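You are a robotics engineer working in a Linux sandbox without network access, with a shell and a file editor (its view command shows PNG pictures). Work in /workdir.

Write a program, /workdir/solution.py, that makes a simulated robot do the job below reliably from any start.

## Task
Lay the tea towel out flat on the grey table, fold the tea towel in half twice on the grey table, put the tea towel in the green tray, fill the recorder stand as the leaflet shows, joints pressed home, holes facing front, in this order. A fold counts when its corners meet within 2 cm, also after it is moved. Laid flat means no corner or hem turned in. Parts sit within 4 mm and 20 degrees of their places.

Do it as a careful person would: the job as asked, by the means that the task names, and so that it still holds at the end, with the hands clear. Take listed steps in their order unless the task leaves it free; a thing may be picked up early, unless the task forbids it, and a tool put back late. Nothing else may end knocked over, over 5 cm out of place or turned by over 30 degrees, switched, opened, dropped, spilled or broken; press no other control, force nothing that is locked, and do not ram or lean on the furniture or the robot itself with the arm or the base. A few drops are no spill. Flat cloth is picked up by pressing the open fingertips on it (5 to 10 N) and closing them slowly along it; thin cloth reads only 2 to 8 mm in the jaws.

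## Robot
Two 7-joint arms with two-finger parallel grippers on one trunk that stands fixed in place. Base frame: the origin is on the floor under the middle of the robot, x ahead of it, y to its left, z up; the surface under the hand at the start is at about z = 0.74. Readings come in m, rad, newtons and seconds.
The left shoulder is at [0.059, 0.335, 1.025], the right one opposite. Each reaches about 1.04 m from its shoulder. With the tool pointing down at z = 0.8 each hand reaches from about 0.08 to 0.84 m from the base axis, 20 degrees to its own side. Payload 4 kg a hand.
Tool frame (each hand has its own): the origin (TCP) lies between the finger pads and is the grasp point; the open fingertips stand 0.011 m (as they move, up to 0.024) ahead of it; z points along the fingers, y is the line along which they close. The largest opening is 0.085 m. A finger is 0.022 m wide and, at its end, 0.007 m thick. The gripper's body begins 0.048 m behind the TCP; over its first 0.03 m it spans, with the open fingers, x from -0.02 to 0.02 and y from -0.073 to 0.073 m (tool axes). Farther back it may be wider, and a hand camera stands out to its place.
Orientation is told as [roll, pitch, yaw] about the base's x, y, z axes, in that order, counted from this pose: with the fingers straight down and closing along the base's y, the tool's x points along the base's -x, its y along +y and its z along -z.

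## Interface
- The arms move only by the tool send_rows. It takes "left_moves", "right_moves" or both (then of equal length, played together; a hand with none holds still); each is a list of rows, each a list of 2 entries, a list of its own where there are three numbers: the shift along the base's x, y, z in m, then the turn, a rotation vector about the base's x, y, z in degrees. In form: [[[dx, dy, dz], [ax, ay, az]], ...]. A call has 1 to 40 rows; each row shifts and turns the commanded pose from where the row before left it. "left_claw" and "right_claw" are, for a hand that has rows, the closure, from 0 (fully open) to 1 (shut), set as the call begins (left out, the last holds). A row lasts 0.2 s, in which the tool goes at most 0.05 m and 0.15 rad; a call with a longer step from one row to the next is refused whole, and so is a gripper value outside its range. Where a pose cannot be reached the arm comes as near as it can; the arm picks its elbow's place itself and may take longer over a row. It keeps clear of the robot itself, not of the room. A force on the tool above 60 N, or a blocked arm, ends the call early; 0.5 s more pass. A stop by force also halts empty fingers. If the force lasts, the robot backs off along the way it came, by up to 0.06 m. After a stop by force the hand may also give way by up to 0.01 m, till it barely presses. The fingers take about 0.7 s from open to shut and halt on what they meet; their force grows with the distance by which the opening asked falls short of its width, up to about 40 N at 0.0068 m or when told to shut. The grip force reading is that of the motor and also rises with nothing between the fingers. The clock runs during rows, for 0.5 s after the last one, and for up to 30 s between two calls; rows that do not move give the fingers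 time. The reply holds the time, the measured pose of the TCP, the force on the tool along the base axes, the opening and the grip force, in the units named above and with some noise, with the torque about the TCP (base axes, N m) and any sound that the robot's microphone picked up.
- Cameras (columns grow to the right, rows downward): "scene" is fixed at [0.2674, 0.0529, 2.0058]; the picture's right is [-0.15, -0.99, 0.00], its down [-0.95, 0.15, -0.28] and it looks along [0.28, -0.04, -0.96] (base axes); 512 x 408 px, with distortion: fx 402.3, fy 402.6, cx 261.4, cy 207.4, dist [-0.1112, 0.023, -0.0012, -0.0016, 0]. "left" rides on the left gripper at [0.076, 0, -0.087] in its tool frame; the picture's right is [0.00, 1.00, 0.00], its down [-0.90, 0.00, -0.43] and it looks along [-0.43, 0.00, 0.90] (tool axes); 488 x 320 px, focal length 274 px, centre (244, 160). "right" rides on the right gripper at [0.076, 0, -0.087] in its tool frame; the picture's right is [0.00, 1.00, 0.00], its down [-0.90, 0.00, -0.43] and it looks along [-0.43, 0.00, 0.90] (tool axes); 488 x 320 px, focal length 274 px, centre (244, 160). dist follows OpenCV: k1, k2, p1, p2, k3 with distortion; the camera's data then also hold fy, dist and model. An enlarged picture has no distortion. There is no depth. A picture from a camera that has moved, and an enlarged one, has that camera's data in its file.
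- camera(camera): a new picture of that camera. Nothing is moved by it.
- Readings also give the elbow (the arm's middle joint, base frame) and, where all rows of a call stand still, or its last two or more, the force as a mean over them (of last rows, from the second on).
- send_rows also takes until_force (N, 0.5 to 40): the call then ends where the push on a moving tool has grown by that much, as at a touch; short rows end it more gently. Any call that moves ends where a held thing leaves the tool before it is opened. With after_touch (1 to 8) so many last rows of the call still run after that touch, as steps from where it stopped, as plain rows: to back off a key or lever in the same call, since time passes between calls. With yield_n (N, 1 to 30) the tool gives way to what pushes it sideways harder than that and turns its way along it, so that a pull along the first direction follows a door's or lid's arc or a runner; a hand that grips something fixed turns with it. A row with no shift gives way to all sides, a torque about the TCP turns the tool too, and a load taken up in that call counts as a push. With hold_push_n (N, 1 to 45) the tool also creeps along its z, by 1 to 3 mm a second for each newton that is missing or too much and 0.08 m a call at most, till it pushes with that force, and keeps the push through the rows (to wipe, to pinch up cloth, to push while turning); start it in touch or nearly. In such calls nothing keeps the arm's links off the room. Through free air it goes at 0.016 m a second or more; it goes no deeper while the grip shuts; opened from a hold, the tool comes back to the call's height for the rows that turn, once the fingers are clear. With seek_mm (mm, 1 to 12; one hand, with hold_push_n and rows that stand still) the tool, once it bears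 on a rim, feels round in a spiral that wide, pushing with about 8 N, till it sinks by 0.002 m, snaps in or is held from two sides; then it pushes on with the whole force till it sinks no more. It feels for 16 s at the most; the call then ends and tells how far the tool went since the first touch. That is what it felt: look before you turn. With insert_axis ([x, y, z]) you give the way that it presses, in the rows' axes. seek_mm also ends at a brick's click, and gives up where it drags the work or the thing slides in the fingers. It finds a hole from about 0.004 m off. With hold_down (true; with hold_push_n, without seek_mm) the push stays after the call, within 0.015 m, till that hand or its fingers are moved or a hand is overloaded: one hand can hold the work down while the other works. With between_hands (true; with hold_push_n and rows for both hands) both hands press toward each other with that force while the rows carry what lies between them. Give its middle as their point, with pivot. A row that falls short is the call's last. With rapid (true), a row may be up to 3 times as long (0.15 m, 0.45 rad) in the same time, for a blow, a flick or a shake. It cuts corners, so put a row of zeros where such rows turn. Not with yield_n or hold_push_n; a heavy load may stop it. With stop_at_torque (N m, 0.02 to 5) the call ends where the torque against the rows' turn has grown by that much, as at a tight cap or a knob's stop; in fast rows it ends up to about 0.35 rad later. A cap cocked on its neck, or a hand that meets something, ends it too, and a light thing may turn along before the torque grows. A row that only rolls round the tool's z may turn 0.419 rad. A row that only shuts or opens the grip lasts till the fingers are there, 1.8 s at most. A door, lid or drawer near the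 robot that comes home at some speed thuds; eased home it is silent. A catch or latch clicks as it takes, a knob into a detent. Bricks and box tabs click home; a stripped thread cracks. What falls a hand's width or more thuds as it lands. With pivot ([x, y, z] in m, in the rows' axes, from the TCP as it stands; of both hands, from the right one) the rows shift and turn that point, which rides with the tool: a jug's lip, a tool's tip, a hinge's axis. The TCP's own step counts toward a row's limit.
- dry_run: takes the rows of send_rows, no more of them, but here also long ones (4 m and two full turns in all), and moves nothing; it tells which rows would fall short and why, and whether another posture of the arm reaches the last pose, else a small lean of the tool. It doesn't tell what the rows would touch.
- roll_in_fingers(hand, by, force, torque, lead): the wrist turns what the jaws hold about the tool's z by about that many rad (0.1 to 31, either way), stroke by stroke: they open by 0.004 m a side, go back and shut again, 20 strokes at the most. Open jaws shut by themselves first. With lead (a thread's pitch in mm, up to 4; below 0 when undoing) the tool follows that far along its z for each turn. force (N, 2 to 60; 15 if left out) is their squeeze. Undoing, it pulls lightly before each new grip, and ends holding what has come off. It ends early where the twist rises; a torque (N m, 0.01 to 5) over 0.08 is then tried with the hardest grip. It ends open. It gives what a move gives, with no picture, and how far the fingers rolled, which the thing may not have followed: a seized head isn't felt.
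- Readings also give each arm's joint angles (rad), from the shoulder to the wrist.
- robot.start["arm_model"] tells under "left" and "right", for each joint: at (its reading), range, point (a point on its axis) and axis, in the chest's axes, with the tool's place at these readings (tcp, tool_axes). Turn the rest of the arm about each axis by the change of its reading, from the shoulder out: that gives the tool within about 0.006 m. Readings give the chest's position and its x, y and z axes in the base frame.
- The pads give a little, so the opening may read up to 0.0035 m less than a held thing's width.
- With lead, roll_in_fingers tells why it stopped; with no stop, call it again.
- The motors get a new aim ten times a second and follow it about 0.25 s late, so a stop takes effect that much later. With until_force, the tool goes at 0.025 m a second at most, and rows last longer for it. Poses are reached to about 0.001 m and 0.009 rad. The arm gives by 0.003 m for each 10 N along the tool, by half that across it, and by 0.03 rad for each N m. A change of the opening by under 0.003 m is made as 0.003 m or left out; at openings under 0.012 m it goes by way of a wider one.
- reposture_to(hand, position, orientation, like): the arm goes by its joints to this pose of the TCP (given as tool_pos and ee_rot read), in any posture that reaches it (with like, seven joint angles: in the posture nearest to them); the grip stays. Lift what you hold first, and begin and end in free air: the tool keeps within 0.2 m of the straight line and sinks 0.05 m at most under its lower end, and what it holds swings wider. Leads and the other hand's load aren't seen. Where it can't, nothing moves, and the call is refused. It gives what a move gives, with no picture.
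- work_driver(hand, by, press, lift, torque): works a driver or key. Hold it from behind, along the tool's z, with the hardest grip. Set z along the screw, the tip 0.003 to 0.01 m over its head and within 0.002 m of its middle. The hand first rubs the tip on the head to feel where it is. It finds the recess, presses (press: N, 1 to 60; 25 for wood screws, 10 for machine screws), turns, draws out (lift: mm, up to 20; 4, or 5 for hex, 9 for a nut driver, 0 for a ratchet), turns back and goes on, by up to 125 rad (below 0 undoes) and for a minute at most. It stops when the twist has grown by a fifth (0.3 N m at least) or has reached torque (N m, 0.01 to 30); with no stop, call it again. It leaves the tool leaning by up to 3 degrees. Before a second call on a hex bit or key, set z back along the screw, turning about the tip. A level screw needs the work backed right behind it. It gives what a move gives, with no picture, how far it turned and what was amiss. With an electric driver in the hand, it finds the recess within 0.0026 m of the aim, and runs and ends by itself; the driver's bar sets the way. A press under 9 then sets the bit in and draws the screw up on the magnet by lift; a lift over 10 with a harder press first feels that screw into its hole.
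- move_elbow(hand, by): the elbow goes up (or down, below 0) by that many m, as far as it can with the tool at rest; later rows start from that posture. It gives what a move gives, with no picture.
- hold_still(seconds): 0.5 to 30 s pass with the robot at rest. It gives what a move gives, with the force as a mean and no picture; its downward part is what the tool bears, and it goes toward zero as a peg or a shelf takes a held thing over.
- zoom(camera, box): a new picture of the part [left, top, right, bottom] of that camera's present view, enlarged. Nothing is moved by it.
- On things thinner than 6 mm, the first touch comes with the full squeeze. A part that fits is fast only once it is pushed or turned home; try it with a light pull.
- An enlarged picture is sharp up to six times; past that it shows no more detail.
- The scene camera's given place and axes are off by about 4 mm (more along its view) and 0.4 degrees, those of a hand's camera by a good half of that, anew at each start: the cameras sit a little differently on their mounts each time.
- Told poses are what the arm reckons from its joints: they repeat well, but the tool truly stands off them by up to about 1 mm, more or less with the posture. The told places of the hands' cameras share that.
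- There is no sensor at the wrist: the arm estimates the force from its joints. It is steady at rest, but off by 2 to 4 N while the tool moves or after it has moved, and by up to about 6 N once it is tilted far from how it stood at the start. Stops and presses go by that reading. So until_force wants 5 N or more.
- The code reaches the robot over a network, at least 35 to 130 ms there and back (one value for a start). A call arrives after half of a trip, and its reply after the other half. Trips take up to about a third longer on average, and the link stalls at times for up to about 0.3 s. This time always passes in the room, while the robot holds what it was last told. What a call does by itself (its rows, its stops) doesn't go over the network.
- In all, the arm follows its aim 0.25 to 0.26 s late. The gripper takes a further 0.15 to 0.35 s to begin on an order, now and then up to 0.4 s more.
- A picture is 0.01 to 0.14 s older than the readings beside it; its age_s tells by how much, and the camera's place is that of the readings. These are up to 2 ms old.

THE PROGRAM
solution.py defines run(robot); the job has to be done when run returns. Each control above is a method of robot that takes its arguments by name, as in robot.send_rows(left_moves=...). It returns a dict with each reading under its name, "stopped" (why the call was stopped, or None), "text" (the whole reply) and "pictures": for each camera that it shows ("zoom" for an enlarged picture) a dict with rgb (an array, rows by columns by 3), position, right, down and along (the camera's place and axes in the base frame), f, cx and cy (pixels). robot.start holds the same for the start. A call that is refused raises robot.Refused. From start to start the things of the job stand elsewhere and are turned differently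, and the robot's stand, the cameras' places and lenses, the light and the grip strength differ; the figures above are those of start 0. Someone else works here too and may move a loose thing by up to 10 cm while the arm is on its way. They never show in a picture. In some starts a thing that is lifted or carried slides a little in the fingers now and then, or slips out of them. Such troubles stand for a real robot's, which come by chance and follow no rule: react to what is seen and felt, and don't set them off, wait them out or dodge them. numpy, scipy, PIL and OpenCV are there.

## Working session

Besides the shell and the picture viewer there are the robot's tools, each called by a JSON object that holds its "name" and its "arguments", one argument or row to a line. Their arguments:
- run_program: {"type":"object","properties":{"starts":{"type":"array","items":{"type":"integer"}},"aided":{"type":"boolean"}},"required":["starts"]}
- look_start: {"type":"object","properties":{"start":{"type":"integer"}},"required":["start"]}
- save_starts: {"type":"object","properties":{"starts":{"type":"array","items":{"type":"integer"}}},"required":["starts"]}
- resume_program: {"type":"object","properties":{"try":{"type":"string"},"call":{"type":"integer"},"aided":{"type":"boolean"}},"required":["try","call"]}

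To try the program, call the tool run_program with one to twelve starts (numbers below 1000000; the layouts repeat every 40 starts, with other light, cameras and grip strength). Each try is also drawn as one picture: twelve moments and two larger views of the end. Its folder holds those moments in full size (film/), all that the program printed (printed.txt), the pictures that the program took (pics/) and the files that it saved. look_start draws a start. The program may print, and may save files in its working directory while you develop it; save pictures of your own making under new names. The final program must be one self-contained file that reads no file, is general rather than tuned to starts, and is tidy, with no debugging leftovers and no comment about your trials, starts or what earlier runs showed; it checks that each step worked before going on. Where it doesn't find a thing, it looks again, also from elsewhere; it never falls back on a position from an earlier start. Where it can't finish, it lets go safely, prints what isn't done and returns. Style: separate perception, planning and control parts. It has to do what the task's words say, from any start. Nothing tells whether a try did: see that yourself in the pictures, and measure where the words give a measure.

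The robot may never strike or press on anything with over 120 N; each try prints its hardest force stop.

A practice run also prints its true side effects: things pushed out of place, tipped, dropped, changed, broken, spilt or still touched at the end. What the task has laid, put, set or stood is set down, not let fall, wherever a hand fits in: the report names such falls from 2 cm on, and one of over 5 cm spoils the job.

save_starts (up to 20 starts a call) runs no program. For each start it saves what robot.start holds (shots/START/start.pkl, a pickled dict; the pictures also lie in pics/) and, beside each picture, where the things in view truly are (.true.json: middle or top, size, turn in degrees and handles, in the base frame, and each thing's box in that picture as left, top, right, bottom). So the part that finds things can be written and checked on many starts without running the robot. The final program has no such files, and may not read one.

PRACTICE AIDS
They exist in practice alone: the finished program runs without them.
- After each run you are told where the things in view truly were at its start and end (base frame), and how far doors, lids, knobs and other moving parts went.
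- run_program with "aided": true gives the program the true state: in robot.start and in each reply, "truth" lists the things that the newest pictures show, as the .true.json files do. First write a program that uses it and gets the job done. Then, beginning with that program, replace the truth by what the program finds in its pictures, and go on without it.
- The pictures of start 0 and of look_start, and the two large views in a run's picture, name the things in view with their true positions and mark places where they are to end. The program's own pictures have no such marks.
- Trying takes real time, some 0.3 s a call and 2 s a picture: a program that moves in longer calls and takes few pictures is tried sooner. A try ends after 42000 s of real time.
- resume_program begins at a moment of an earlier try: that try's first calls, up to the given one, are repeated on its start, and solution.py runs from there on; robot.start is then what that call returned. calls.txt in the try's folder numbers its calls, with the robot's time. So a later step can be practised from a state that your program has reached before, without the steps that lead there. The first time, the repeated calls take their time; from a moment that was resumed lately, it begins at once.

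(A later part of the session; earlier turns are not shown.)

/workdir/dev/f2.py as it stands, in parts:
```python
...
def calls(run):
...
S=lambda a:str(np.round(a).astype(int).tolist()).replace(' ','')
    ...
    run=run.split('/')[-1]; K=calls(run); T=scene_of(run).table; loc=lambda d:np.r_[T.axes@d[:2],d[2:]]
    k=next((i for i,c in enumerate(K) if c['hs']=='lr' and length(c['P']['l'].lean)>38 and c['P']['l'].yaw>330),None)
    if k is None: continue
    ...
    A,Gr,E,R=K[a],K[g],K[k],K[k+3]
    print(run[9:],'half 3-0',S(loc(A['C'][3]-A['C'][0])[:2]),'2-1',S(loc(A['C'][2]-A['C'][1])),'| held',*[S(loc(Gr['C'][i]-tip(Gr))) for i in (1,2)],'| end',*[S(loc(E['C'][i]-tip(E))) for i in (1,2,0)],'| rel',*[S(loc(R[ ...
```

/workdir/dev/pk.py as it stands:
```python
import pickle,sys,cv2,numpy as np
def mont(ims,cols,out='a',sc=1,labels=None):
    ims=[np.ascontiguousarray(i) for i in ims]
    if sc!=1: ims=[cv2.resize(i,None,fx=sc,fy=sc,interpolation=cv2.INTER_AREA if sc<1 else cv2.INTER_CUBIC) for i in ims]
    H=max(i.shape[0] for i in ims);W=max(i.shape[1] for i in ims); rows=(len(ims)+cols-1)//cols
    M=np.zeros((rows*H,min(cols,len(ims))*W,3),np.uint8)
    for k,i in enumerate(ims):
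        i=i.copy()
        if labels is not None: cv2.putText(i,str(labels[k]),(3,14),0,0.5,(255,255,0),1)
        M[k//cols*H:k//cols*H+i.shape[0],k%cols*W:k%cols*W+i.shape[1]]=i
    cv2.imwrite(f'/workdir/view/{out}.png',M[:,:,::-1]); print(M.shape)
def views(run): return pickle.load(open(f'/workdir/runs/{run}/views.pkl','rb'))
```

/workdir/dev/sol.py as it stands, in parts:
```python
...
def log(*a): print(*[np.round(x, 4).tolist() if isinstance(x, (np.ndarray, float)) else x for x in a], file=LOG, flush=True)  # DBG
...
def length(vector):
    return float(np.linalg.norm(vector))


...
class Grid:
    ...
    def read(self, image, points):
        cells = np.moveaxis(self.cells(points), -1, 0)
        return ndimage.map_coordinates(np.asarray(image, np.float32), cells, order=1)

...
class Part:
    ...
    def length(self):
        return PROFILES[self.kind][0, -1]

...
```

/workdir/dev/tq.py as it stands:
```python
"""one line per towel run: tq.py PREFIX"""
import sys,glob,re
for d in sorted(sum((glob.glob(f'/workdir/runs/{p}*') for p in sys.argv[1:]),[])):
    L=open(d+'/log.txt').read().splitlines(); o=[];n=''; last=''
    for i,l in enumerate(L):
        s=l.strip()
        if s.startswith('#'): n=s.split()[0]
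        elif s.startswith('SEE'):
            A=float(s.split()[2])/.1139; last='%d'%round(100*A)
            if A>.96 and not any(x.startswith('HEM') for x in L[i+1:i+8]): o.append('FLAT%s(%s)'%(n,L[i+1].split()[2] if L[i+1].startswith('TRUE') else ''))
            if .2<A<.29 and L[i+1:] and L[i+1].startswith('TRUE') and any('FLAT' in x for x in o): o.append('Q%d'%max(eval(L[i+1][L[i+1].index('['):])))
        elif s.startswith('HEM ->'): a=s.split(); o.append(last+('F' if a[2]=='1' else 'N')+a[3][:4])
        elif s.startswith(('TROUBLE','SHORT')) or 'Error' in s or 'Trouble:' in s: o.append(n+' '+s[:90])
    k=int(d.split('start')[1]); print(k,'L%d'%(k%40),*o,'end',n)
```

{"name": "run_program", "arguments": {
  "starts": [86,89,50,92,54,55,56,58,59,61,63,64],
  "aided": true
}}

```text
start 86: the program ran to its end; ended at 1569 s after 746 calls; force stops 0; side effects: none; picture: runs/097_start86/film.png
truly, at the start (base frame, m): tea towel middle [0.519, 0.152, 0.758], its own corners [[0.448, 0.062, 0.75], [0.489, 0.136, 0.741], [0.679, 0.182, 0.741], [0.456, 0.23, 0.741]], 28% lying open; grey table top [0.574, 0.098, 0.74], turned -85.0 degrees; towel tray top [0.471, 0.419, 0.744], turned -78.0 degrees; recorder stand middle [0.429, -0.109, 0.765], turned -82.0 degrees; cleaning rod middle [0.656, -0.351, 0.855], turned -87.0 degrees; cream foot joint middle [0.457, -0.301, 0.781], turned -86.0 degrees; red foot joint middle [0.398, -0.373, 0.781], turned -86.0 degrees; blue foot joint middle [0.394, -0.305, 0.781], turned -86.0 degrees; cream middle joint middle [0.526, -0.365, 0.835], turned -86.0 degrees; cream head joint middle [0.585, -0.293, 0.811], turned -86.0 degrees; red middle joint middle [0.589, -0.361, 0.835], turned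 -86.0 degrees; red head joint middle [0.521, -0.297, 0.811], turned -86.0 degrees; blue middle joint middle [0.649, -0.289, 0.835], turned -86.0 degrees; blue head joint middle [0.462, -0.369, 0.811], turned -86.0 degrees; drying board middle [0.523, -0.331, 0.759], turned -86.0 degrees; green tray middle [0.471, 0.419, 0.755], turned -78.0 degrees
truly, at the end (base frame, m): tea towel middle [0.454, 0.161, 0.748], its own corners [[0.556, 0.058, 0.741], [0.473, 0.053, 0.742], [0.475, 0.071, 0.745], [0.518, 0.109, 0.741]], 29% lying open; grey table top [0.574, 0.098, 0.74], turned -85.0 degrees; towel tray top [0.472, 0.417, 0.744], turned -78.0 degrees; recorder stand middle [0.429, -0.109, 0.765], turned -82.0 degrees; cleaning rod middle [0.543, -0.087, 0.861], turned -88.0 degrees; cream foot joint middle [0.325, -0.123, 0.787], turned -82.0 degrees; red foot joint middle [0.399, -0.113, 0.787], turned -85.0 degrees; blue foot joint middle [0.473, -0.103, 0.787], turned -85.0 degrees; cream middle joint middle [0.325, -0.123, 0.888], turned -82.0 degrees; cream head joint middle [0.325, -0.123, 1.019], turned -82.0 degrees; red middle joint middle [0.399, -0.113, 0.888], turned -85.0 degrees; red head joint middle [0.399, -0.113, 1.019], turned -82.0 degrees; blue middle joint middle [0.473, -0.103, 0.888], turned -84.0 degrees; blue head joint middle [0.473, -0.103, 1.019], turned -86.0 degrees; green tray middle [0.472, 0.417, 0.755], turned -78.0 degrees; drying board middle [0.523, -0.331, 0.759], turned -86.0 degrees
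Not done: the towel does not lie folded in the tray (the towel does not lie flat)

start 89: the program ran to its end; ended at 1817 s after 823 calls; force stops 0; side effects: none; picture: runs/097_start89/film.png
truly, at the start (base frame, m): tea towel middle [0.536, 0.098, 0.762], its own corners [[0.444, 0.037, 0.75], [0.486, 0.097, 0.741], [0.679, 0.073, 0.741], [0.475, 0.19, 0.741]], 24% lying open; grey table top [0.594, 0.045, 0.74], turned -94.0 degrees; towel tray top [0.505, 0.41, 0.744], turned -123.0 degrees; recorder stand middle [0.486, -0.129, 0.765], turned -83.0 degrees; cleaning rod middle [0.602, -0.411, 0.855], turned -91.0 degrees; cream foot joint middle [0.409, -0.345, 0.781], turned -91.0 degrees; red foot joint middle [0.352, -0.394, 0.781], turned 139.0 degrees; blue foot joint middle [0.345, -0.344, 0.781], turned -91.0 degrees; cream middle joint middle [0.471, -0.415, 0.835], turned -91.0 degrees; cream head joint middle [0.537, -0.348, 0.811], turned -91.0 degrees; red middle joint middle [0.535, -0.416, 0.835], turned -91.0 degrees; red head joint middle [0.473, -0.347, 0.811], turned -91.0 degrees; blue middle joint middle [0.601, -0.35, 0.835], turned -91.0 degrees; blue head joint middle [0.407, -0.413, 0.811], turned -91.0 degrees; drying board middle [0.472, -0.381, 0.759], turned -91.0 degrees; leaflet middle [0.762, -0.326, 0.873], turned -90.0 degrees
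truly, at the end (base frame, m): tea towel middle [0.498, 0.433, 0.748], its own corners [[0.456, 0.536, 0.746], [0.449, 0.538, 0.746], [0.431, 0.529, 0.748], [0.452, 0.533, 0.745]], 27% lying open; grey table top [0.594, 0.045, 0.74], turned -94.0 degrees; towel tray top [0.506, 0.408, 0.744], turned -123.0 degrees; recorder stand middle [0.486, -0.129, 0.765], turned -83.0 degrees; cleaning rod middle [0.599, -0.107, 0.861], turned -90.0 degrees; cream foot joint middle [0.382, -0.142, 0.787], turned -85.0 degrees; red foot joint middle [0.456, -0.133, 0.787], turned -87.0 degrees; blue foot joint middle [0.531, -0.123, 0.787], turned -84.0 degrees; cream middle joint middle [0.382, -0.142, 0.888], turned -88.0 degrees; cream head joint middle [0.382, -0.142, 1.019], turned -79.0 degrees; red middle joint middle [0.456, -0.133, 0.888], turned -85.0 degrees; red head joint middle [0.456, -0.133, 1.019], turned -83.0 degrees; blue middle joint middle [0.601, -0.349, 0.835], turned -91.0 degrees; blue head joint middle [0.407, -0.413, 0.811], turned -91.0 degrees; drying board middle [0.472, -0.381, 0.759], turned -91.0 degrees; green tray middle [0.506, 0.408, 0.755], turned -123.0 degrees
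Not done: the blue foot is not in the stand (it is not where it was seen)
Not done: the blue middle is not in the stand (the joint below it is missing)
Not done: the blue head is not in the stand (the joint below it is missing)

start 50: the program ran to its end; ended at 1222 s after 547 calls; force stops 0; side effects: none; picture: runs/097_start50/film.png
truly, at the start (base frame, m): tea towel middle [0.68, -0.058, 0.759], its own corners [[0.593, -0.13, 0.753], [0.649, -0.06, 0.741], [0.845, -0.078, 0.745], [0.631, 0.043, 0.741]], 26% lying open; towel tray top [0.61, 0.314, 0.744], turned -71.0 degrees; recorder stand middle [0.638, -0.243, 0.765], turned -93.0 degrees; cleaning rod middle [0.718, -0.443, 0.855], turned -82.0 degrees; cream foot joint middle [0.517, -0.408, 0.781], turned -82.0 degrees; red foot joint middle [0.462, -0.484, 0.781], turned -82.0 degrees; blue foot joint middle [0.465, -0.432, 0.781], turned -154.0 degrees; cream middle joint middle [0.589, -0.467, 0.835], turned -82.0 degrees; cream head joint middle [0.643, -0.391, 0.811], turned -82.0 degrees; red middle joint middle [0.653, -0.458, 0.835], turned -82.0 degrees; red head joint middle [0.58, -0.399, 0.811], turned -82.0 degrees; blue middle joint middle [0.707, -0.382, 0.835], turned -82.0 degrees; blue head joint middle [0.526, -0.475, 0.811], turned -82.0 degrees; drying board middle [0.585, -0.433, 0.759], turned -82.0 degrees; green tray middle [0.61, 0.314, 0.755], turned -71.0 degrees; leaflet middle [0.914, -0.402, 0.873], turned -87.0 degrees
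truly, at the end (base frame, m): tea towel middle [0.595, 0.332, 0.748], its own corners [[0.482, 0.35, 0.746], [0.482, 0.354, 0.747], [0.483, 0.35, 0.749], [0.487, 0.346, 0.745]], 26% lying open; grey table top [0.688, -0.039, 0.74], turned -87.0 degrees; towel tray top [0.61, 0.314, 0.744], turned -71.0 degrees; recorder stand middle [0.638, -0.243, 0.765], turned -93.0 degrees; cleaning rod middle [0.747, -0.255, 0.861], turned -101.0 degrees; cream foot joint middle [0.533, -0.237, 0.787], turned -93.0 degrees; red foot joint middle [0.609, -0.242, 0.787], turned -93.0 degrees; blue foot joint middle [0.683, -0.246, 0.787], turned -99.0 degrees; cream middle joint middle [0.533, -0.237, 0.888], turned -93.0 degrees; cream head joint middle [0.532, -0.236, 1.02], turned -94.0 degrees; red middle joint middle [0.609, -0.242, 0.888], turned -95.0 degrees; red head joint middle [0.609, -0.242, 1.019], turned -95.0 degrees; blue middle joint middle [0.683, -0.246, 0.888], turned -96.0 degrees; blue head joint middle [0.683, -0.246, 1.019], turned -95.0 degrees; drying board middle [0.584, -0.433, 0.759], turned -82.0 degrees; green tray middle [0.61, 0.314, 0.755], turned -71.0 degrees

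start 92: the program ran to its end; ended at 1675 s after 761 calls; force stops 0; side effects: none; picture: runs/097_start92/film.png
truly, at the start (base frame, m): tea towel middle [0.64, 0.026, 0.759], its own corners [[0.551, -0.042, 0.75], [0.609, 0.018, 0.741], [0.769, -0.03, 0.753], [0.621, 0.154, 0.741]], 27% lying open; grey table top [0.654, 0.03, 0.74], turned -87.0 degrees; towel tray top [0.524, 0.36, 0.744], turned -72.0 degrees; recorder stand middle [0.574, -0.192, 0.765], turned -112.0 degrees; cleaning rod middle [0.729, -0.387, 0.855], turned -87.0 degrees; cream foot joint middle [0.531, -0.335, 0.781], turned -87.0 degrees; red foot joint middle [0.486, -0.418, 0.781], turned 121.0 degrees; blue foot joint middle [0.467, -0.339, 0.781], turned -87.0 degrees; cream middle joint middle [0.599, -0.4, 0.835], turned -87.0 degrees; cream head joint middle [0.659, -0.329, 0.811], turned -87.0 degrees; red middle joint middle [0.663, -0.397, 0.835], turned -87.0 degrees; red head joint middle [0.595, -0.332, 0.811], turned -87.0 degrees; blue middle joint middle [0.723, -0.326, 0.835], turned -87.0 degrees; blue head joint middle [0.535, -0.403, 0.811], turned -87.0 degrees; drying board middle [0.597, -0.366, 0.759], turned -87.0 degrees; green tray middle [0.524, 0.36, 0.755], turned -72.0 degrees
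truly, at the end (base frame, m): tea towel middle [0.662, 0.179, 0.749], its own corners [[0.573, 0.089, 0.741], [0.728, 0.047, 0.749], [0.734, 0.073, 0.741], [0.735, 0.306, 0.741]], 38% lying open; grey table top [0.654, 0.03, 0.74], turned -87.0 degrees; towel tray top [0.525, 0.36, 0.744], turned -72.0 degrees; recorder stand middle [0.574, -0.192, 0.765], turned -112.0 degrees; cleaning rod middle [0.682, -0.23, 0.861], turned -89.0 degrees; cream foot joint middle [0.477, -0.153, 0.787], turned -113.0 degrees; red foot joint middle [0.547, -0.181, 0.787], turned -111.0 degrees; blue foot joint middle [0.615, -0.21, 0.787], turned -117.0 degrees; cream middle joint middle [0.477, -0.152, 0.888], turned -114.0 degrees; cream head joint middle [0.477, -0.152, 1.019], turned -113.0 degrees; red middle joint middle [0.547, -0.181, 0.888], turned -113.0 degrees; red head joint middle [0.547, -0.181, 1.019], turned -110.0 degrees; blue middle joint middle [0.615, -0.21, 0.888], turned -110.0 degrees; blue head joint middle [0.615, -0.21, 1.019], turned -115.0 degrees; green tray middle [0.525, 0.36, 0.755], turned -72.0 degrees; drying board middle [0.597, -0.366, 0.759], turned -87.0 degrees
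Not done: the towel does not lie folded in the tray (the towel does not lie flat)

start 54: the program ran to its end; ended at 1498 s after 687 calls; force stops 0; side effects: none; picture: runs/097_start54/film.png
truly, at the start (base frame, m): tea towel middle [0.642, -0.017, 0.756], its own corners [[0.568, -0.103, 0.749], [0.609, -0.031, 0.741], [0.809, 0.005, 0.765], [0.566, 0.086, 0.744]], 31% lying open; grey table top [0.699, 0.001, 0.74], turned -88.0 degrees; towel tray top [0.702, 0.33, 0.744], turned -98.0 degrees; recorder stand middle [0.649, -0.179, 0.765], turned -103.0 degrees; cleaning rod middle [0.784, -0.392, 0.855], turned -76.0 degrees; cream foot joint middle [0.58, -0.38, 0.781], turned -76.0 degrees; red foot joint middle [0.534, -0.461, 0.781], turned -76.0 degrees; blue foot joint middle [0.518, -0.395, 0.781], turned -76.0 degrees; cream middle joint middle [0.658, -0.43, 0.835], turned -76.0 degrees; cream head joint middle [0.704, -0.348, 0.811], turned -76.0 degrees; red middle joint middle [0.721, -0.414, 0.835], turned -76.0 degrees; red head joint middle [0.642, -0.364, 0.811], turned -76.0 degrees; blue middle joint middle [0.766, -0.333, 0.835], turned -76.0 degrees; blue head joint middle [0.618, -0.456, 0.764], turned -161.0 degrees; drying board middle [0.65, -0.397, 0.759], turned -76.0 degrees; leaflet middle [0.926, -0.351, 0.873], turned -88.0 degrees
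truly, at the end (base frame, m): tea towel middle [0.692, 0.33, 0.751], its own corners [[0.63, 0.412, 0.746], [0.614, 0.406, 0.745], [0.612, 0.404, 0.746], [0.635, 0.398, 0.745]], 25% lying open; grey table top [0.699, 0.001, 0.74], turned -88.0 degrees; towel tray top [0.701, 0.33, 0.744], turned -98.0 degrees; recorder stand middle [0.649, -0.179, 0.765], turned -103.0 degrees; cleaning rod middle [0.765, -0.205, 0.861], turned -75.0 degrees; cream foot joint middle [0.546, -0.156, 0.787], turned -112.0 degrees; red foot joint middle [0.619, -0.172, 0.787], turned -104.0 degrees; blue foot joint middle [0.693, -0.189, 0.787], turned -102.0 degrees; cream middle joint middle [0.546, -0.156, 0.888], turned -104.0 degrees; cream head joint middle [0.547, -0.156, 1.019], turned -105.0 degrees; red middle joint middle [0.619, -0.172, 0.888], turned -105.0 degrees; red head joint middle [0.618, -0.173, 1.019], turned -105.0 degrees; blue middle joint middle [0.693, -0.189, 0.888], turned -101.0 degrees; blue head joint middle [0.69, -0.191, 1.022], turned -103.0 degrees; drying board middle [0.65, -0.397, 0.759], turned -76.0 degrees

start 55: the program ran to its end; ended at 2689 s after 1166 calls; force stops 0; side effects: recorder red head on the floor; picture: runs/097_start55/film.png
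truly, at the start (base frame, m): tea towel middle [0.636, 0.081, 0.757], its own corners [[0.516, 0.072, 0.759], [0.594, 0.096, 0.741], [0.787, -0.019, 0.741], [0.646, 0.203, 0.741]], 31% lying open; grey table top [0.624, 0.025, 0.74], turned -97.0 degrees; towel tray top [0.588, 0.386, 0.744], turned -77.0 degrees; recorder stand middle [0.463, -0.126, 0.765], turned -102.0 degrees; cleaning rod middle [0.595, -0.451, 0.855], turned -117.0 degrees; cream foot joint middle [0.45, -0.308, 0.781], turned -117.0 degrees; red foot joint middle [0.362, -0.339, 0.781], turned -117.0 degrees; blue foot joint middle [0.393, -0.279, 0.781], turned -117.0 degrees; cream middle joint middle [0.476, -0.397, 0.835], turned -117.0 degrees; cream head joint middle [0.564, -0.366, 0.811], turned -117.0 degrees; red middle joint middle [0.533, -0.427, 0.835], turned -117.0 degrees; red head joint middle [0.507, -0.337, 0.811], turned -117.0 degrees; blue middle joint middle [0.621, -0.395, 0.835], turned -117.0 degrees; blue head joint middle [0.419, -0.368, 0.811], turned -117.0 degrees; drying board middle [0.491, -0.367, 0.759], turned -117.0 degrees; leaflet middle [0.788, -0.291, 0.873], turned -99.0 degrees
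truly, at the end (base frame, m): tea towel middle [0.588, 0.175, 0.751], its own corners [[0.433, 0.249, 0.775], [0.541, 0.259, 0.741], [0.613, 0.097, 0.744], [0.626, 0.168, 0.741]], 31% lying open; grey table top [0.624, 0.025, 0.74], turned -97.0 degrees; towel tray top [0.587, 0.385, 0.744], turned -77.0 degrees; recorder stand middle [0.463, -0.125, 0.765], turned -102.0 degrees; cleaning rod middle [0.568, -0.143, 0.861], turned -116.0 degrees; cream foot joint middle [0.36, -0.104, 0.787], turned -102.0 degrees; red foot joint middle [0.434, -0.12, 0.787], turned -100.0 degrees; blue foot joint middle [0.507, -0.135, 0.787], turned -105.0 degrees; cream middle joint middle [0.361, -0.104, 0.888], turned -101.0 degrees; cream head joint middle [0.361, -0.104, 1.019], turned -103.0 degrees; red middle joint middle [0.434, -0.12, 0.888], turned -103.0 degrees; blue middle joint middle [0.507, -0.135, 0.888], turned -102.0 degrees; blue head joint middle [0.507, -0.135, 1.019], turned -105.0 degrees; drying board middle [0.491, -0.367, 0.759], turned -117.0 degrees; green tray middle [0.587, 0.385, 0.755], turned -77.0 degrees
Not done: the towel does not lie folded in the tray (the towel does not lie flat)
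Not done: the red head is not in the stand (it is not where it was seen)

start 56: the program ran to its end; ended at 1786 s after 1054 calls; force stops 0; side effects: none; picture: runs/097_start56/film.png
truly, at the start (base frame, m): tea towel middle [0.596, 0.024, 0.756], its own corners [[0.516, -0.066, 0.748], [0.569, 0.002, 0.741], [0.757, 0.087, 0.768], [0.518, 0.136, 0.741]], 33% lying open; grey table top [0.617, 0.004, 0.74], turned -85.0 degrees; towel tray top [0.483, 0.375, 0.744], turned -95.0 degrees; recorder stand middle [0.561, -0.207, 0.765], turned -64.0 degrees; cleaning rod middle [0.709, -0.485, 0.855], turned -100.0 degrees; cream foot joint middle [0.528, -0.39, 0.781], turned -100.0 degrees; red foot joint middle [0.453, -0.446, 0.781], turned -100.0 degrees; blue foot joint middle [0.464, -0.379, 0.781], turned -100.0 degrees; cream middle joint middle [0.579, -0.469, 0.835], turned -100.0 degrees; cream head joint middle [0.654, -0.413, 0.811], turned -100.0 degrees; red middle joint middle [0.642, -0.48, 0.835], turned -100.0 degrees; red head joint middle [0.591, -0.402, 0.811], turned -100.0 degrees; blue middle joint middle [0.717, -0.424, 0.835], turned -100.0 degrees; blue head joint middle [0.516, -0.457, 0.811], turned -100.0 degrees; drying board middle [0.585, -0.435, 0.759], turned -100.0 degrees; green tray middle [0.483, 0.375, 0.755], turned -95.0 degrees
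truly, at the end (base frame, m): tea towel middle [0.472, 0.37, 0.753], its own corners [[0.381, 0.434, 0.745], [0.397, 0.447, 0.745], [0.374, 0.446, 0.752], [0.458, 0.374, 0.745]], 28% lying open; grey table top [0.617, 0.004, 0.74], turned -85.0 degrees; towel tray top [0.483, 0.375, 0.744], turned -95.0 degrees; recorder stand middle [0.562, -0.207, 0.765], turned -64.0 degrees; cleaning rod middle [0.665, -0.163, 0.861], turned -30.0 degrees; cream foot joint middle [0.467, -0.253, 0.787], turned -68.0 degrees; red foot joint middle [0.535, -0.221, 0.787], turned -68.0 degrees; blue foot joint middle [0.602, -0.187, 0.787], turned -70.0 degrees; cream middle joint middle [0.467, -0.253, 0.888], turned -67.0 degrees; cream head joint middle [0.466, -0.253, 1.02], turned -67.0 degrees; red middle joint middle [0.535, -0.221, 0.888], turned -67.0 degrees; red head joint middle [0.535, -0.221, 1.019], turned -66.0 degrees; blue middle joint middle [0.602, -0.187, 0.888], turned -65.0 degrees; blue head joint middle [0.602, -0.187, 1.019], turned -64.0 degrees; green tray middle [0.483, 0.375, 0.755], turned -95.0 degrees; drying board middle [0.583, -0.434, 0.759], turned -100.0 degrees
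Not done: the towel does not lie folded in the tray (the corners have come apart)

start 58: the program ran to its end; ended at 1319 s after 583 calls; force stops 0; side effects: none; picture: runs/097_start58/film.png
truly, at the start (base frame, m): tea towel middle [0.632, -0.088, 0.757], its own corners [[0.545, -0.155, 0.754], [0.6, -0.098, 0.741], [0.81, -0.101, 0.756], [0.598, 0.023, 0.742]], 32% lying open; grey table top [0.646, -0.074, 0.74], turned -93.0 degrees; towel tray top [0.564, 0.236, 0.744], turned -81.0 degrees; recorder stand middle [0.586, -0.322, 0.765], turned -94.0 degrees; cleaning rod middle [0.642, -0.495, 0.855], turned -92.0 degrees; cream foot joint middle [0.45, -0.425, 0.781], turned -92.0 degrees; red foot joint middle [0.384, -0.491, 0.781], turned -92.0 degrees; blue foot joint middle [0.386, -0.423, 0.781], turned -92.0 degrees; cream middle joint middle [0.511, -0.496, 0.835], turned -92.0 degrees; cream head joint middle [0.578, -0.431, 0.811], turned -92.0 degrees; red middle joint middle [0.575, -0.499, 0.835], turned -92.0 degrees; red head joint middle [0.514, -0.428, 0.811], turned -92.0 degrees; blue middle joint middle [0.642, -0.433, 0.835], turned -92.0 degrees; blue head joint middle [0.448, -0.493, 0.811], turned -92.0 degrees; drying board middle [0.513, -0.462, 0.759], turned -92.0 degrees; green tray middle [0.564, 0.236, 0.755], turned -81.0 degrees
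truly, at the end (base frame, m): tea towel middle [0.564, 0.236, 0.748], its own corners [[0.464, 0.289, 0.746], [0.457, 0.289, 0.746], [0.456, 0.278, 0.749], [0.463, 0.281, 0.745]], 27% lying open; grey table top [0.646, -0.074, 0.74], turned -93.0 degrees; towel tray top [0.564, 0.235, 0.744], turned -81.0 degrees; recorder stand middle [0.586, -0.322, 0.765], turned -94.0 degrees; cleaning rod middle [0.698, -0.337, 0.861], turned -91.0 degrees; cream foot joint middle [0.481, -0.315, 0.787], turned -95.0 degrees; red foot joint middle [0.556, -0.32, 0.787], turned -87.0 degrees; blue foot joint middle [0.631, -0.325, 0.787], turned -92.0 degrees; cream middle joint middle [0.481, -0.315, 0.888], turned -96.0 degrees; cream head joint middle [0.481, -0.314, 1.019], turned -96.0 degrees; red middle joint middle [0.556, -0.32, 0.888], turned -95.0 degrees; red head joint middle [0.556, -0.32, 1.019], turned -96.0 degrees; blue middle joint middle [0.631, -0.325, 0.888], turned -96.0 degrees; blue head joint middle [0.631, -0.325, 1.019], turned -96.0 degrees; drying board middle [0.513, -0.462, 0.759], turned -92.0 degrees; green tray middle [0.564, 0.235, 0.755], turned -81.0 degrees

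start 59: the program ran to its end; ended at 2373 s after 1045 calls; force stops 0; side effects: none; picture: runs/097_start59/film.png
truly, at the start (base frame, m): tea towel middle [0.522, -0.058, 0.757], its own corners [[0.436, -0.146, 0.75], [0.485, -0.069, 0.741], [0.682, -0.028, 0.758], [0.447, 0.04, 0.741]], 30% lying open; grey table top [0.631, -0.114, 0.74], turned -96.0 degrees; towel tray top [0.565, 0.189, 0.744], turned -89.0 degrees; recorder stand middle [0.479, -0.259, 0.765], turned -79.0 degrees; cleaning rod middle [0.627, -0.57, 0.855], turned -94.0 degrees; cream foot joint middle [0.429, -0.475, 0.781], turned 69.0 degrees; red foot joint middle [0.348, -0.568, 0.781], turned -124.0 degrees; blue foot joint middle [0.374, -0.489, 0.781], turned -94.0 degrees; cream middle joint middle [0.497, -0.566, 0.835], turned -94.0 degrees; cream head joint middle [0.566, -0.503, 0.811], turned -94.0 degrees; red middle joint middle [0.56, -0.571, 0.835], turned -94.0 degrees; red head joint middle [0.502, -0.499, 0.811], turned -94.0 degrees; blue middle joint middle [0.629, -0.508, 0.835], turned -94.0 degrees; blue head joint middle [0.415, -0.595, 0.761], turned -145.0 degrees; drying board middle [0.499, -0.532, 0.759], turned -94.0 degrees; leaflet middle [0.803, -0.431, 0.873], turned -100.0 degrees
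truly, at the end (base frame, m): tea towel middle [0.437, -0.003, 0.746], its own corners [[0.541, 0.032, 0.75], [0.439, -0.07, 0.741], [0.512, -0.134, 0.744], [0.528, -0.001, 0.748]], 35% lying open; grey table top [0.631, -0.114, 0.74], turned -96.0 degrees; towel tray top [0.565, 0.191, 0.744], turned -90.0 degrees; recorder stand middle [0.48, -0.259, 0.765], turned -79.0 degrees; cleaning rod middle [0.589, -0.238, 0.861], turned -94.0 degrees; cream foot joint middle [0.376, -0.279, 0.787], turned -76.0 degrees; red foot joint middle [0.449, -0.265, 0.787], turned -79.0 degrees; blue foot joint middle [0.523, -0.251, 0.787], turned -79.0 degrees; cream middle joint middle [0.376, -0.279, 0.888], turned -80.0 degrees; cream head joint middle [0.376, -0.279, 1.019], turned -81.0 degrees; red middle joint middle [0.449, -0.265, 0.888], turned -79.0 degrees; red head joint middle [0.449, -0.265, 1.019], turned -80.0 degrees; blue middle joint middle [0.523, -0.251, 0.888], turned -79.0 degrees; blue head joint middle [0.44, -0.053, 0.804], turned 41.0 degrees; drying board middle [0.499, -0.533, 0.759], turned -94.0 degrees
Not done: the towel does not lie folded in the tray (the towel does not lie flat)
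Not done: the blue head is not in the stand (it is not where it was seen)

start 61: the program ran to its end; ended at 1831 s after 841 calls; force stops 0; side effects: none; picture: runs/097_start61/film.png
truly, at the start (base frame, m): tea towel middle [0.537, -0.023, 0.757], its own corners [[0.423, -0.045, 0.753], [0.505, -0.015, 0.741], [0.682, -0.117, 0.741], [0.557, 0.096, 0.741]], 29% lying open; grey table top [0.64, -0.014, 0.74], turned -94.0 degrees; towel tray top [0.69, 0.365, 0.744], turned -108.0 degrees; recorder stand middle [0.507, -0.217, 0.765], turned -122.0 degrees; cleaning rod middle [0.645, -0.46, 0.855], turned -101.0 degrees; cream foot joint middle [0.466, -0.361, 0.781], turned -101.0 degrees; red foot joint middle [0.39, -0.415, 0.781], turned -101.0 degrees; blue foot joint middle [0.403, -0.349, 0.781], turned -101.0 degrees; cream middle joint middle [0.515, -0.44, 0.835], turned -101.0 degrees; cream head joint middle [0.591, -0.386, 0.811], turned -101.0 degrees; red middle joint middle [0.578, -0.453, 0.835], turned -101.0 degrees; red head joint middle [0.529, -0.374, 0.811], turned -101.0 degrees; blue middle joint middle [0.654, -0.399, 0.835], turned -101.0 degrees; blue head joint middle [0.453, -0.428, 0.811], turned -101.0 degrees; drying board middle [0.522, -0.407, 0.759], turned -101.0 degrees; leaflet middle [0.827, -0.38, 0.873], turned -95.0 degrees
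truly, at the end (base frame, m): tea towel middle [0.687, 0.367, 0.75], its own corners [[0.613, 0.454, 0.746], [0.619, 0.455, 0.747], [0.614, 0.453, 0.75], [0.606, 0.448, 0.745]], 26% lying open; grey table top [0.64, -0.014, 0.74], turned -94.0 degrees; towel tray top [0.688, 0.364, 0.744], turned -108.0 degrees; recorder stand middle [0.507, -0.217, 0.765], turned -122.0 degrees; cleaning rod middle [0.601, -0.269, 0.861], turned -100.0 degrees; cream foot joint middle [0.418, -0.162, 0.787], turned -123.0 degrees; red foot joint middle [0.481, -0.201, 0.787], turned -123.0 degrees; blue foot joint middle [0.545, -0.241, 0.787], turned -128.0 degrees; cream middle joint middle [0.418, -0.162, 0.888], turned -123.0 degrees; cream head joint middle [0.418, -0.162, 1.019], turned -122.0 degrees; red middle joint middle [0.481, -0.201, 0.888], turned -124.0 degrees; red head joint middle [0.482, -0.201, 1.019], turned -122.0 degrees; blue middle joint middle [0.545, -0.241, 0.888], turned -125.0 degrees; blue head joint middle [0.545, -0.242, 1.02], turned -125.0 degrees; drying board middle [0.522, -0.407, 0.759], turned -101.0 degrees

start 63: the program ran to its end; ended at 1143 s after 581 calls; force stops 0; side effects: none; picture: runs/097_start63/film.png
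truly, at the start (base frame, m): tea towel middle [0.691, 0.057, 0.757], its own corners [[0.61, -0.038, 0.778], [0.658, 0.039, 0.741], [0.855, 0.1, 0.741], [0.623, 0.154, 0.741]], 30% lying open; grey table top [0.713, 0.04, 0.74], turned -94.0 degrees; towel tray top [0.661, 0.428, 0.744], turned -99.0 degrees; recorder stand middle [0.543, -0.115, 0.765], turned -122.0 degrees; cleaning rod middle [0.665, -0.421, 0.855], turned -109.0 degrees; cream foot joint middle [0.497, -0.282, 0.781], turned 159.0 degrees; red foot joint middle [0.418, -0.345, 0.781], turned -108.0 degrees; blue foot joint middle [0.44, -0.281, 0.781], turned -108.0 degrees; cream middle joint middle [0.54, -0.386, 0.835], turned -108.0 degrees; cream head joint middle [0.622, -0.342, 0.811], turned -108.0 degrees; red middle joint middle [0.6, -0.406, 0.835], turned -108.0 degrees; red head joint middle [0.561, -0.321, 0.811], turned -108.0 degrees; blue middle joint middle [0.682, -0.362, 0.835], turned -108.0 degrees; blue head joint middle [0.479, -0.366, 0.811], turned -108.0 degrees; drying board middle [0.55, -0.354, 0.759], turned -108.0 degrees; green tray middle [0.661, 0.428, 0.755], turned -99.0 degrees
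truly, at the end (base frame, m): tea towel middle [0.642, 0.445, 0.75], its own corners [[0.574, 0.524, 0.746], [0.569, 0.524, 0.748], [0.566, 0.518, 0.749], [0.574, 0.519, 0.745]], 26% lying open; grey table top [0.713, 0.04, 0.74], turned -94.0 degrees; towel tray top [0.66, 0.425, 0.744], turned -99.0 degrees; recorder stand middle [0.543, -0.114, 0.765], turned -122.0 degrees; cleaning rod middle [0.635, -0.18, 0.861], turned -109.0 degrees; cream foot joint middle [0.455, -0.059, 0.787], turned -117.0 degrees; red foot joint middle [0.518, -0.099, 0.787], turned -121.0 degrees; blue foot joint middle [0.582, -0.139, 0.787], turned -127.0 degrees; cream middle joint middle [0.455, -0.059, 0.888], turned -122.0 degrees; cream head joint middle [0.455, -0.059, 1.019], turned -122.0 degrees; red middle joint middle [0.518, -0.099, 0.888], turned -123.0 degrees; red head joint middle [0.518, -0.099, 1.019], turned -125.0 degrees; blue middle joint middle [0.582, -0.139, 0.888], turned -122.0 degrees; blue head joint middle [0.581, -0.139, 1.019], turned -127.0 degrees; drying board middle [0.55, -0.354, 0.759], turned -108.0 degrees; green tray middle [0.66, 0.425, 0.755], turned -99.0 degrees

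start 64: the program ran to its end; ended at 1446 s after 654 calls; force stops 0; side effects: none; picture: runs/097_start64/film.png
truly, at the start (base frame, m): tea towel middle [0.602, 0.028, 0.758], its own corners [[0.528, -0.059, 0.763], [0.568, 0.011, 0.741], [0.767, 0.069, 0.742], [0.543, 0.116, 0.741]], 28% lying open; grey table top [0.628, 0.0, 0.74], turned -86.0 degrees; towel tray top [0.506, 0.341, 0.744], turned -80.0 degrees; recorder stand middle [0.527, -0.132, 0.765], turned -86.0 degrees; cleaning rod middle [0.69, -0.424, 0.855], turned -81.0 degrees; cream foot joint middle [0.488, -0.394, 0.781], turned -81.0 degrees; red foot joint middle [0.436, -0.472, 0.781], turned -81.0 degrees; blue foot joint middle [0.441, -0.389, 0.781], turned 14.0 degrees; cream middle joint middle [0.562, -0.451, 0.835], turned -81.0 degrees; cream head joint middle [0.614, -0.374, 0.811], turned -81.0 degrees; red middle joint middle [0.625, -0.441, 0.835], turned -81.0 degrees; red head joint middle [0.551, -0.384, 0.811], turned -81.0 degrees; blue middle joint middle [0.678, -0.364, 0.835], turned -81.0 degrees; blue head joint middle [0.499, -0.462, 0.811], turned -81.0 degrees; drying board middle [0.557, -0.418, 0.759], turned -81.0 degrees; green tray middle [0.506, 0.341, 0.755], turned -80.0 degrees
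truly, at the end (base frame, m): tea towel middle [0.485, 0.359, 0.749], its own corners [[0.376, 0.393, 0.747], [0.376, 0.395, 0.748], [0.375, 0.384, 0.75], [0.379, 0.389, 0.745]], 26% lying open; grey table top [0.628, 0.0, 0.74], turned -86.0 degrees; towel tray top [0.506, 0.341, 0.744], turned -80.0 degrees; recorder stand middle [0.527, -0.132, 0.765], turned -86.0 degrees; cleaning rod middle [0.644, -0.12, 0.861], turned -81.0 degrees; cream foot joint middle [0.422, -0.139, 0.787], turned -87.0 degrees; red foot joint middle [0.497, -0.135, 0.787], turned -87.0 degrees; blue foot joint middle [0.571, -0.13, 0.787], turned -89.0 degrees; cream middle joint middle [0.422, -0.139, 0.888], turned -91.0 degrees; cream head joint middle [0.422, -0.139, 1.019], turned -89.0 degrees; red middle joint middle [0.497, -0.135, 0.888], turned -80.0 degrees; red head joint middle [0.497, -0.135, 1.019], turned -91.0 degrees; blue middle joint middle [0.571, -0.13, 0.888], turned -83.0 degrees; blue head joint middle [0.571, -0.13, 1.019], turned -89.0 degrees; green tray middle [0.506, 0.341, 0.755], turned -80.0 degrees; drying board middle [0.557, -0.418, 0.759], turned -81.0 degrees
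```

```bash
cd /workdir; sed -i "s/        if s.startswith('#'): n=s.split()\[0\]/        if s.startswith('NOTE [') : break\n        if s.startswith('#'): n=s.split()[0]/; s/o.append(n+' '+s\[:90\])/o.append(n+' '+re.sub(r'TROUBLE|stopped in row \\\\d+|; the com.*','',s)[:70])/; s/if .2<A<.29 and/if .2<A<.29 and not any(x.startswith('HEM') for x in L[i+1:i+8]) and/" dev/tq.py; python dev/tq.py 097; python dev/f14.py 097; ls -la --time-style=+%H:%M runs/097*/views.pkl | awk '{print $6,$7}' | tr '\n' ' '
```

```text
50 L10 24Fstra 34Flaid 87Fdraw FLAT#90(0.97) FLAT#99(1.0) Q9 Q14 Q9 Q9 end #227
54 L14 31Fstra 37Flaid 81Fdraw 87Ndraw 96Nlaid FLAT#131(1.0) FLAT#141(1.0) Q7 Q9 Q23 Q22 Q24 end #293
55 L15 30Fshif 33Fstra 32Flaid 76Fdraw FLAT#97(0.97) 98Ndraw FLAT#113(0.98) FLAT#123(1.0) Q16 Q26 Q29 Q28 Q29 Q29 #277  the corners have come apart 43Fshif 35Fpull 43Flaid 37Npull 39Nshif 38Npull 41Nshif 39Fpull 42Flaid 36Nshif 39Npull 42Nshif 42Npull 41Flaid #519  the towel does not lie flat end #536
56 L16 33Fstra 35Flaid 82Fdraw 89Nleft 89Nrigh 98Ndraw FLAT#475(0.98) Q20 Q20 Q22 Q22 Q25 Q24 #648  the corners have come apart end #663
58 L18 30Fshif 32Fpull 32Fstra 35Flaid 94Fdraw FLAT#111(0.98) FLAT#121(0.99) Q10 Q15 Q14 Q14 Q14 end #265
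59 L19 28Fstra 35Flaid 67Fdraw 67Nleft 68Nrigh 69Flaid 79Ndraw 85Nlaid FLAT#195(0.98) FLAT#205(1.0) Q28 #281  the corners of the towel could not be taken Q31 Q31 23Fshif 24Fpull 25Fshif 24Fpull 25Npull 25Nshif 25Npull Q132 Q132 26Fshak 39Npull 39Fstra 39Flaid 41Ndraw #485  the towel does not lie flat end #499
61 L21 27Fshif 36Fstra 43Fmiss 43Npull 45Nshif 57Npull 55Nlaid 58Nleft 62Flaid 74Fdraw 76Ndraw 81Nlaid 93Ndraw 97Fdraw 96Flaid 96Fdraw 96Ndraw 97Nlaid 98Ndraw 99Fdraw FLAT#377(0.99) 99FiroL FLAT#384(0.99) 100FiroL FLAT#393(0.99) FLAT#405(1.0) FLAT#417(1.0) FLAT#427(0.99) Q7 Q19 Q15 Q15 Q15 end #571
63 L23 29Fstra 31Flaid 72Fdraw 85Ndraw 93Nlaid 97Ndraw FLAT#142(0.99) FLAT#152(1.0) Q6 Q12 Q10 Q9 end #289
64 L24 27Fstra 42Flaid 90Fdraw 93Ndraw FLAT#103(0.96) 96FiroL FLAT#110(0.99) Q9 Q12 Q10 Q11 end #253
86 L6 27Fstra 33Flaid 88Fdraw 89Ndraw FLAT#102(0.95) 96FiroR FLAT#111(0.99) FLAT#120(1.0) Q19 Q19 #200  the corners of the towel could not be taken Q19 Q19 23Fshif 23Fpull 22Fshif 23Fpull 23Nshif 23Npull 23Nshif Q79 Q79 23Fshak 27Npull 27Nshif 27Npull 27Nshif Q86 27Fpull 27Fshif 27Fpull Q85 Q85 27Fshak #450  the towel does not lie flat end #467
89 L9 23Fstra 29Flaid 90Fdraw 98Ndraw 98Nlaid FLAT#138(0.99) FLAT#150(1.0) Q4 Q7 Q12 Q32 Q31 end #288
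92 L12 26Fstra 36Flaid 85Fdraw 97Ndraw FLAT#104(0.99) FLAT#113(1.0) Q18 Q23 Q23 Q23 Q25 Q25 #269  the corners have come apart Q244 24Fshif 25Fpull 30Flaid 24Fshif 25Fpull 27Flaid 22Nshif Q150 25Npull 25Nlaid 34Fdraw #473  the towel does not lie flat end #487
097_start50      0    6   -2   -1   -2   -4   -1   -3    0   -2    6    0 [[4, 0, 2], [4, -2, 3], [-4, -3, -1]]
097_start54     -2    3   -2   -4   -1   -3    0   -3    1    0    4    0 [[3, 0, 1], [4, -3, 3], [-2, -3, -2]]
097_start55     -3    4   -3   -1   -1   -1    0   -1    7    6    9   -5 [[5, -2, 8], [12, -9, 4], [-1, -1, -2]]
097_start56      1    0   -6   -5   -4   -3    0    0   14   10    7   -7 [[-1, -8, 2], [13, -5, 10], [-3, 1, -1]]
097_start58      0    1   -3   -3   -4   -5    0   -1   -3   -7    3    2 [[2, 2, 2], [-1, 1, 8], [-5, -1, -1]]
097_start59     -2   -3   -6   -3   -7   -3   -2    0   -3  -10    8   -2 [[8, -4, 22], [5, -2, 22], [-3, -1, -4]]
097_start61     10    6   -6  -12   -4   -3    2    0    1   -3    3   -2 [[2, -3, 1], [3, -2, 4], [-2, -1, -2]]
097_start63      0   -2   -5   -4   -4   -2    0   -1    1   -3    0   -2 [[-1, -2, 1], [0, -4, 3], [-2, -1, -2]]
097_start64      1   12   -1   -8   -3   -5    1   -2   -1   -4    6   -2 [[5, -2, 2], [4, -3, 4], [-4, -1, -1]]
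097_start86     -4    3    2    0    1    0    0    0   -4   -3   17   -4 [[19, -5, -2], [15, -4, 0], [0, 0, -2]]
097_start89      0    3   -3   -4   -2   -2    2    1   -1   -3    0    2 [[0, 4, 1], [-1, 2, 3], [-1, 1, -1]]
097_start92     -2    1   -2    0   -3   -2    2   -1    9    6    8    0 [[2, 1, 11], [11, -1, 10], [-3, -1, -2]]
              skew dW  hang21 30 lay21 30  v21  v30 after dlt midx midy
med            0.0  3.0 -3.0 -3.5 -3.0 -3.0  0.0 -1.0  0.5 -3.0  6.2 -2.0
sd             3.4  3.8  2.3  3.3  2.0  1.4  1.2  1.2  5.2  5.5  4.3  2.8
20:31 runs/097_start50/views.pkl 20:48 runs/097_start54/views.pkl 21:42 runs/097_start55/views.pkl 20:54 runs/097_start56/views.pkl 20:39 runs/097_start58/views.pkl 21:36 runs/097_start59/views.pkl 21:16 runs/097_start61/views.pkl 20:39 runs/097_start63/views.pkl 20:43 runs/097_start64/views.pkl 20:58 runs/097_start86/views.pkl 20:53 runs/097_start89/views.pkl 21:12 runs/097_start92/views.pkl 
```

```bash
cd /workdir/dev && python - <<'E'
t=open('f2.py').read()
t=t.replace("and c['P']['l'].yaw>330),None)","and c['P']['l'].yaw>330 and c['P']['l'].p[2]<.79),None)")
t=t.replace("    print(run[9:],","    am=next(l.split()[2:4] for l in open(f'/workdir/runs/{run}/log.txt') if l.startswith('NOTE aim'))\n    print(run[9:],S(1000*np.array(am,float)),'z',S(A['C'][1:3,2]),").replace("'half 3-0',S(loc(A['C'][3]-A['C'][0])[:2]),","")
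open('f2.py','w').write(t)
E
python f2.py 096 097; cd ..; python - <<'E'
import sys; sys.path.insert(0,'dev')
from pk import *
from f2 import *
ims=[];labs=[]
for s in (55,56,59,86,92,63):
    run=f'097_start{s}'; K=calls(run); k=next(c['n'] for c in K if c['hs']=='lr' and length(c['P']['l'].lean)>38 and c['P']['l'].yaw>330)
    V=views(run); i=next(i for i,v in enumerate(V) if v['call']>k)
    for j in (i-2,i-1,i+1,i+2,i+4): ims.append(V[j]['rgb']); labs.append(f"{s}#{V[j]['call']}")
mont([cv2.resize(i,(488,320),interpolation=cv2.INTER_AREA) for i in ims],5,sc=.7,labels=labs)
E
```

```text
41 [-4,9] z [-10,-19] 2-1 [-2,-3,-9] | held [3,5,6] [-10,8,7] | end [-5,6,4] [13,7,8] [10,21,-18] | rel [-1,15,-16] [14,15,-13] [10,21,-18]
44 [-8,10] z [-3,-9] 2-1 [-5,0,-6] | held [-8,10,11] [-12,8,9] | end [7,9,12] [17,7,11] [16,21,-15] | rel [14,18,-16] [17,16,-15] [16,21,-18]
47 [-2,9] z [-6,-11] 2-1 [-5,-1,-5] | held [2,5,5] [-7,11,10] | end [-4,6,5] [9,10,12] [9,21,-17] | rel [-2,14,-15] [13,14,-11] [9,21,-17]
50 [2,9] z [-15,-19] 2-1 [-1,-2,-4] | held [-7,10,11] [-9,8,7] | end [4,11,11] [13,7,9] [6,20,-16] | rel [10,19,-16] [10,17,-15] [6,20,-18]
54 [-2,9] z [-4,-12] 2-1 [2,0,-8] | held [-7,11,9] [-7,10,6] | end [7,12,10] [14,10,8] [10,19,-12] | rel [13,19,-15] [14,16,-13] [10,19,-16]
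55 [2,7] z [-3,-6] 2-1 [-2,-1,-3] | held [-6,12,12] [-9,9,8] | end [3,12,12] [12,8,10] [2,20,-18] | rel [8,17,-9] [14,11,-13] [2,20,-17]
56 [-8,9] z [-3,-10] 2-1 [-2,0,-7] | held [0,3,3] [-10,10,7] | end [-2,4,3] [13,9,10] [9,19,-17] | rel [9,11,-16] [22,14,-8] [9,19,-18]
58 [-2,8] z [-7,-15] 2-1 [-2,-2,-8] | held [-2,15,15] [-3,13,11] | end [-1,16,15] [6,12,13] [6,22,-18] | rel [8,24,-16] [5,23,-10] [6,22,-18]
59 [-4,-3] z [2,-7] 2-1 [-6,-2,-9] | held [3,10,10] [0,10,8] | end [-5,10,9] [3,9,9] [-3,18,-16] | rel [7,12,6] [3,15,6] [-2,17,-16]
61 [-2,8] z [11,-5] 2-1 [-3,1,-16] | held [-3,7,8] [-6,7,7] | end [1,8,7] [10,6,7] [4,20,-14] | rel [5,17,-16] [6,18,-13] [3,20,-17]
63 [-6,9] z [0,-6] 2-1 [-4,0,-6] | held [-3,10,11] [-9,8,8] | end [0,11,10] [12,8,9] [9,21,-18] | rel [8,19,-16] [10,17,-14] [9,21,-17]
64 [0,8] z [-1,-9] 2-1 [-2,-1,-8] | held [-3,12,12] [-5,12,10] | end [0,12,11] [8,11,11] [7,21,-11] | rel [11,18,-16] [10,17,-14] [7,21,-18]
86 [-4,-1] z [-4,-6] 2-1 [1,0,-2] | held [-10,9,9] [-8,9,8] | end [8,9,10] [12,8,10] [0,21,-13] | rel [18,16,-19] [14,17,-17] [0,21,-17]
89 [-2,9] z [6,-2] 2-1 [-3,2,-8] | held [-3,14,15] [-5,13,13] | end [-1,16,14] [8,12,14] [9,20,-16] | rel [9,24,-17] [8,21,-15] [9,20,-18]
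92 [-2,12] z [-4,-9] 2-1 [-3,0,-5] | held [-12,10,11] [-15,10,10] | end [9,11,11] [18,10,11] [14,19,-17] | rel [16,20,-6] [25,18,-7] [14,19,-17]
(1344, 1710, 3)
```

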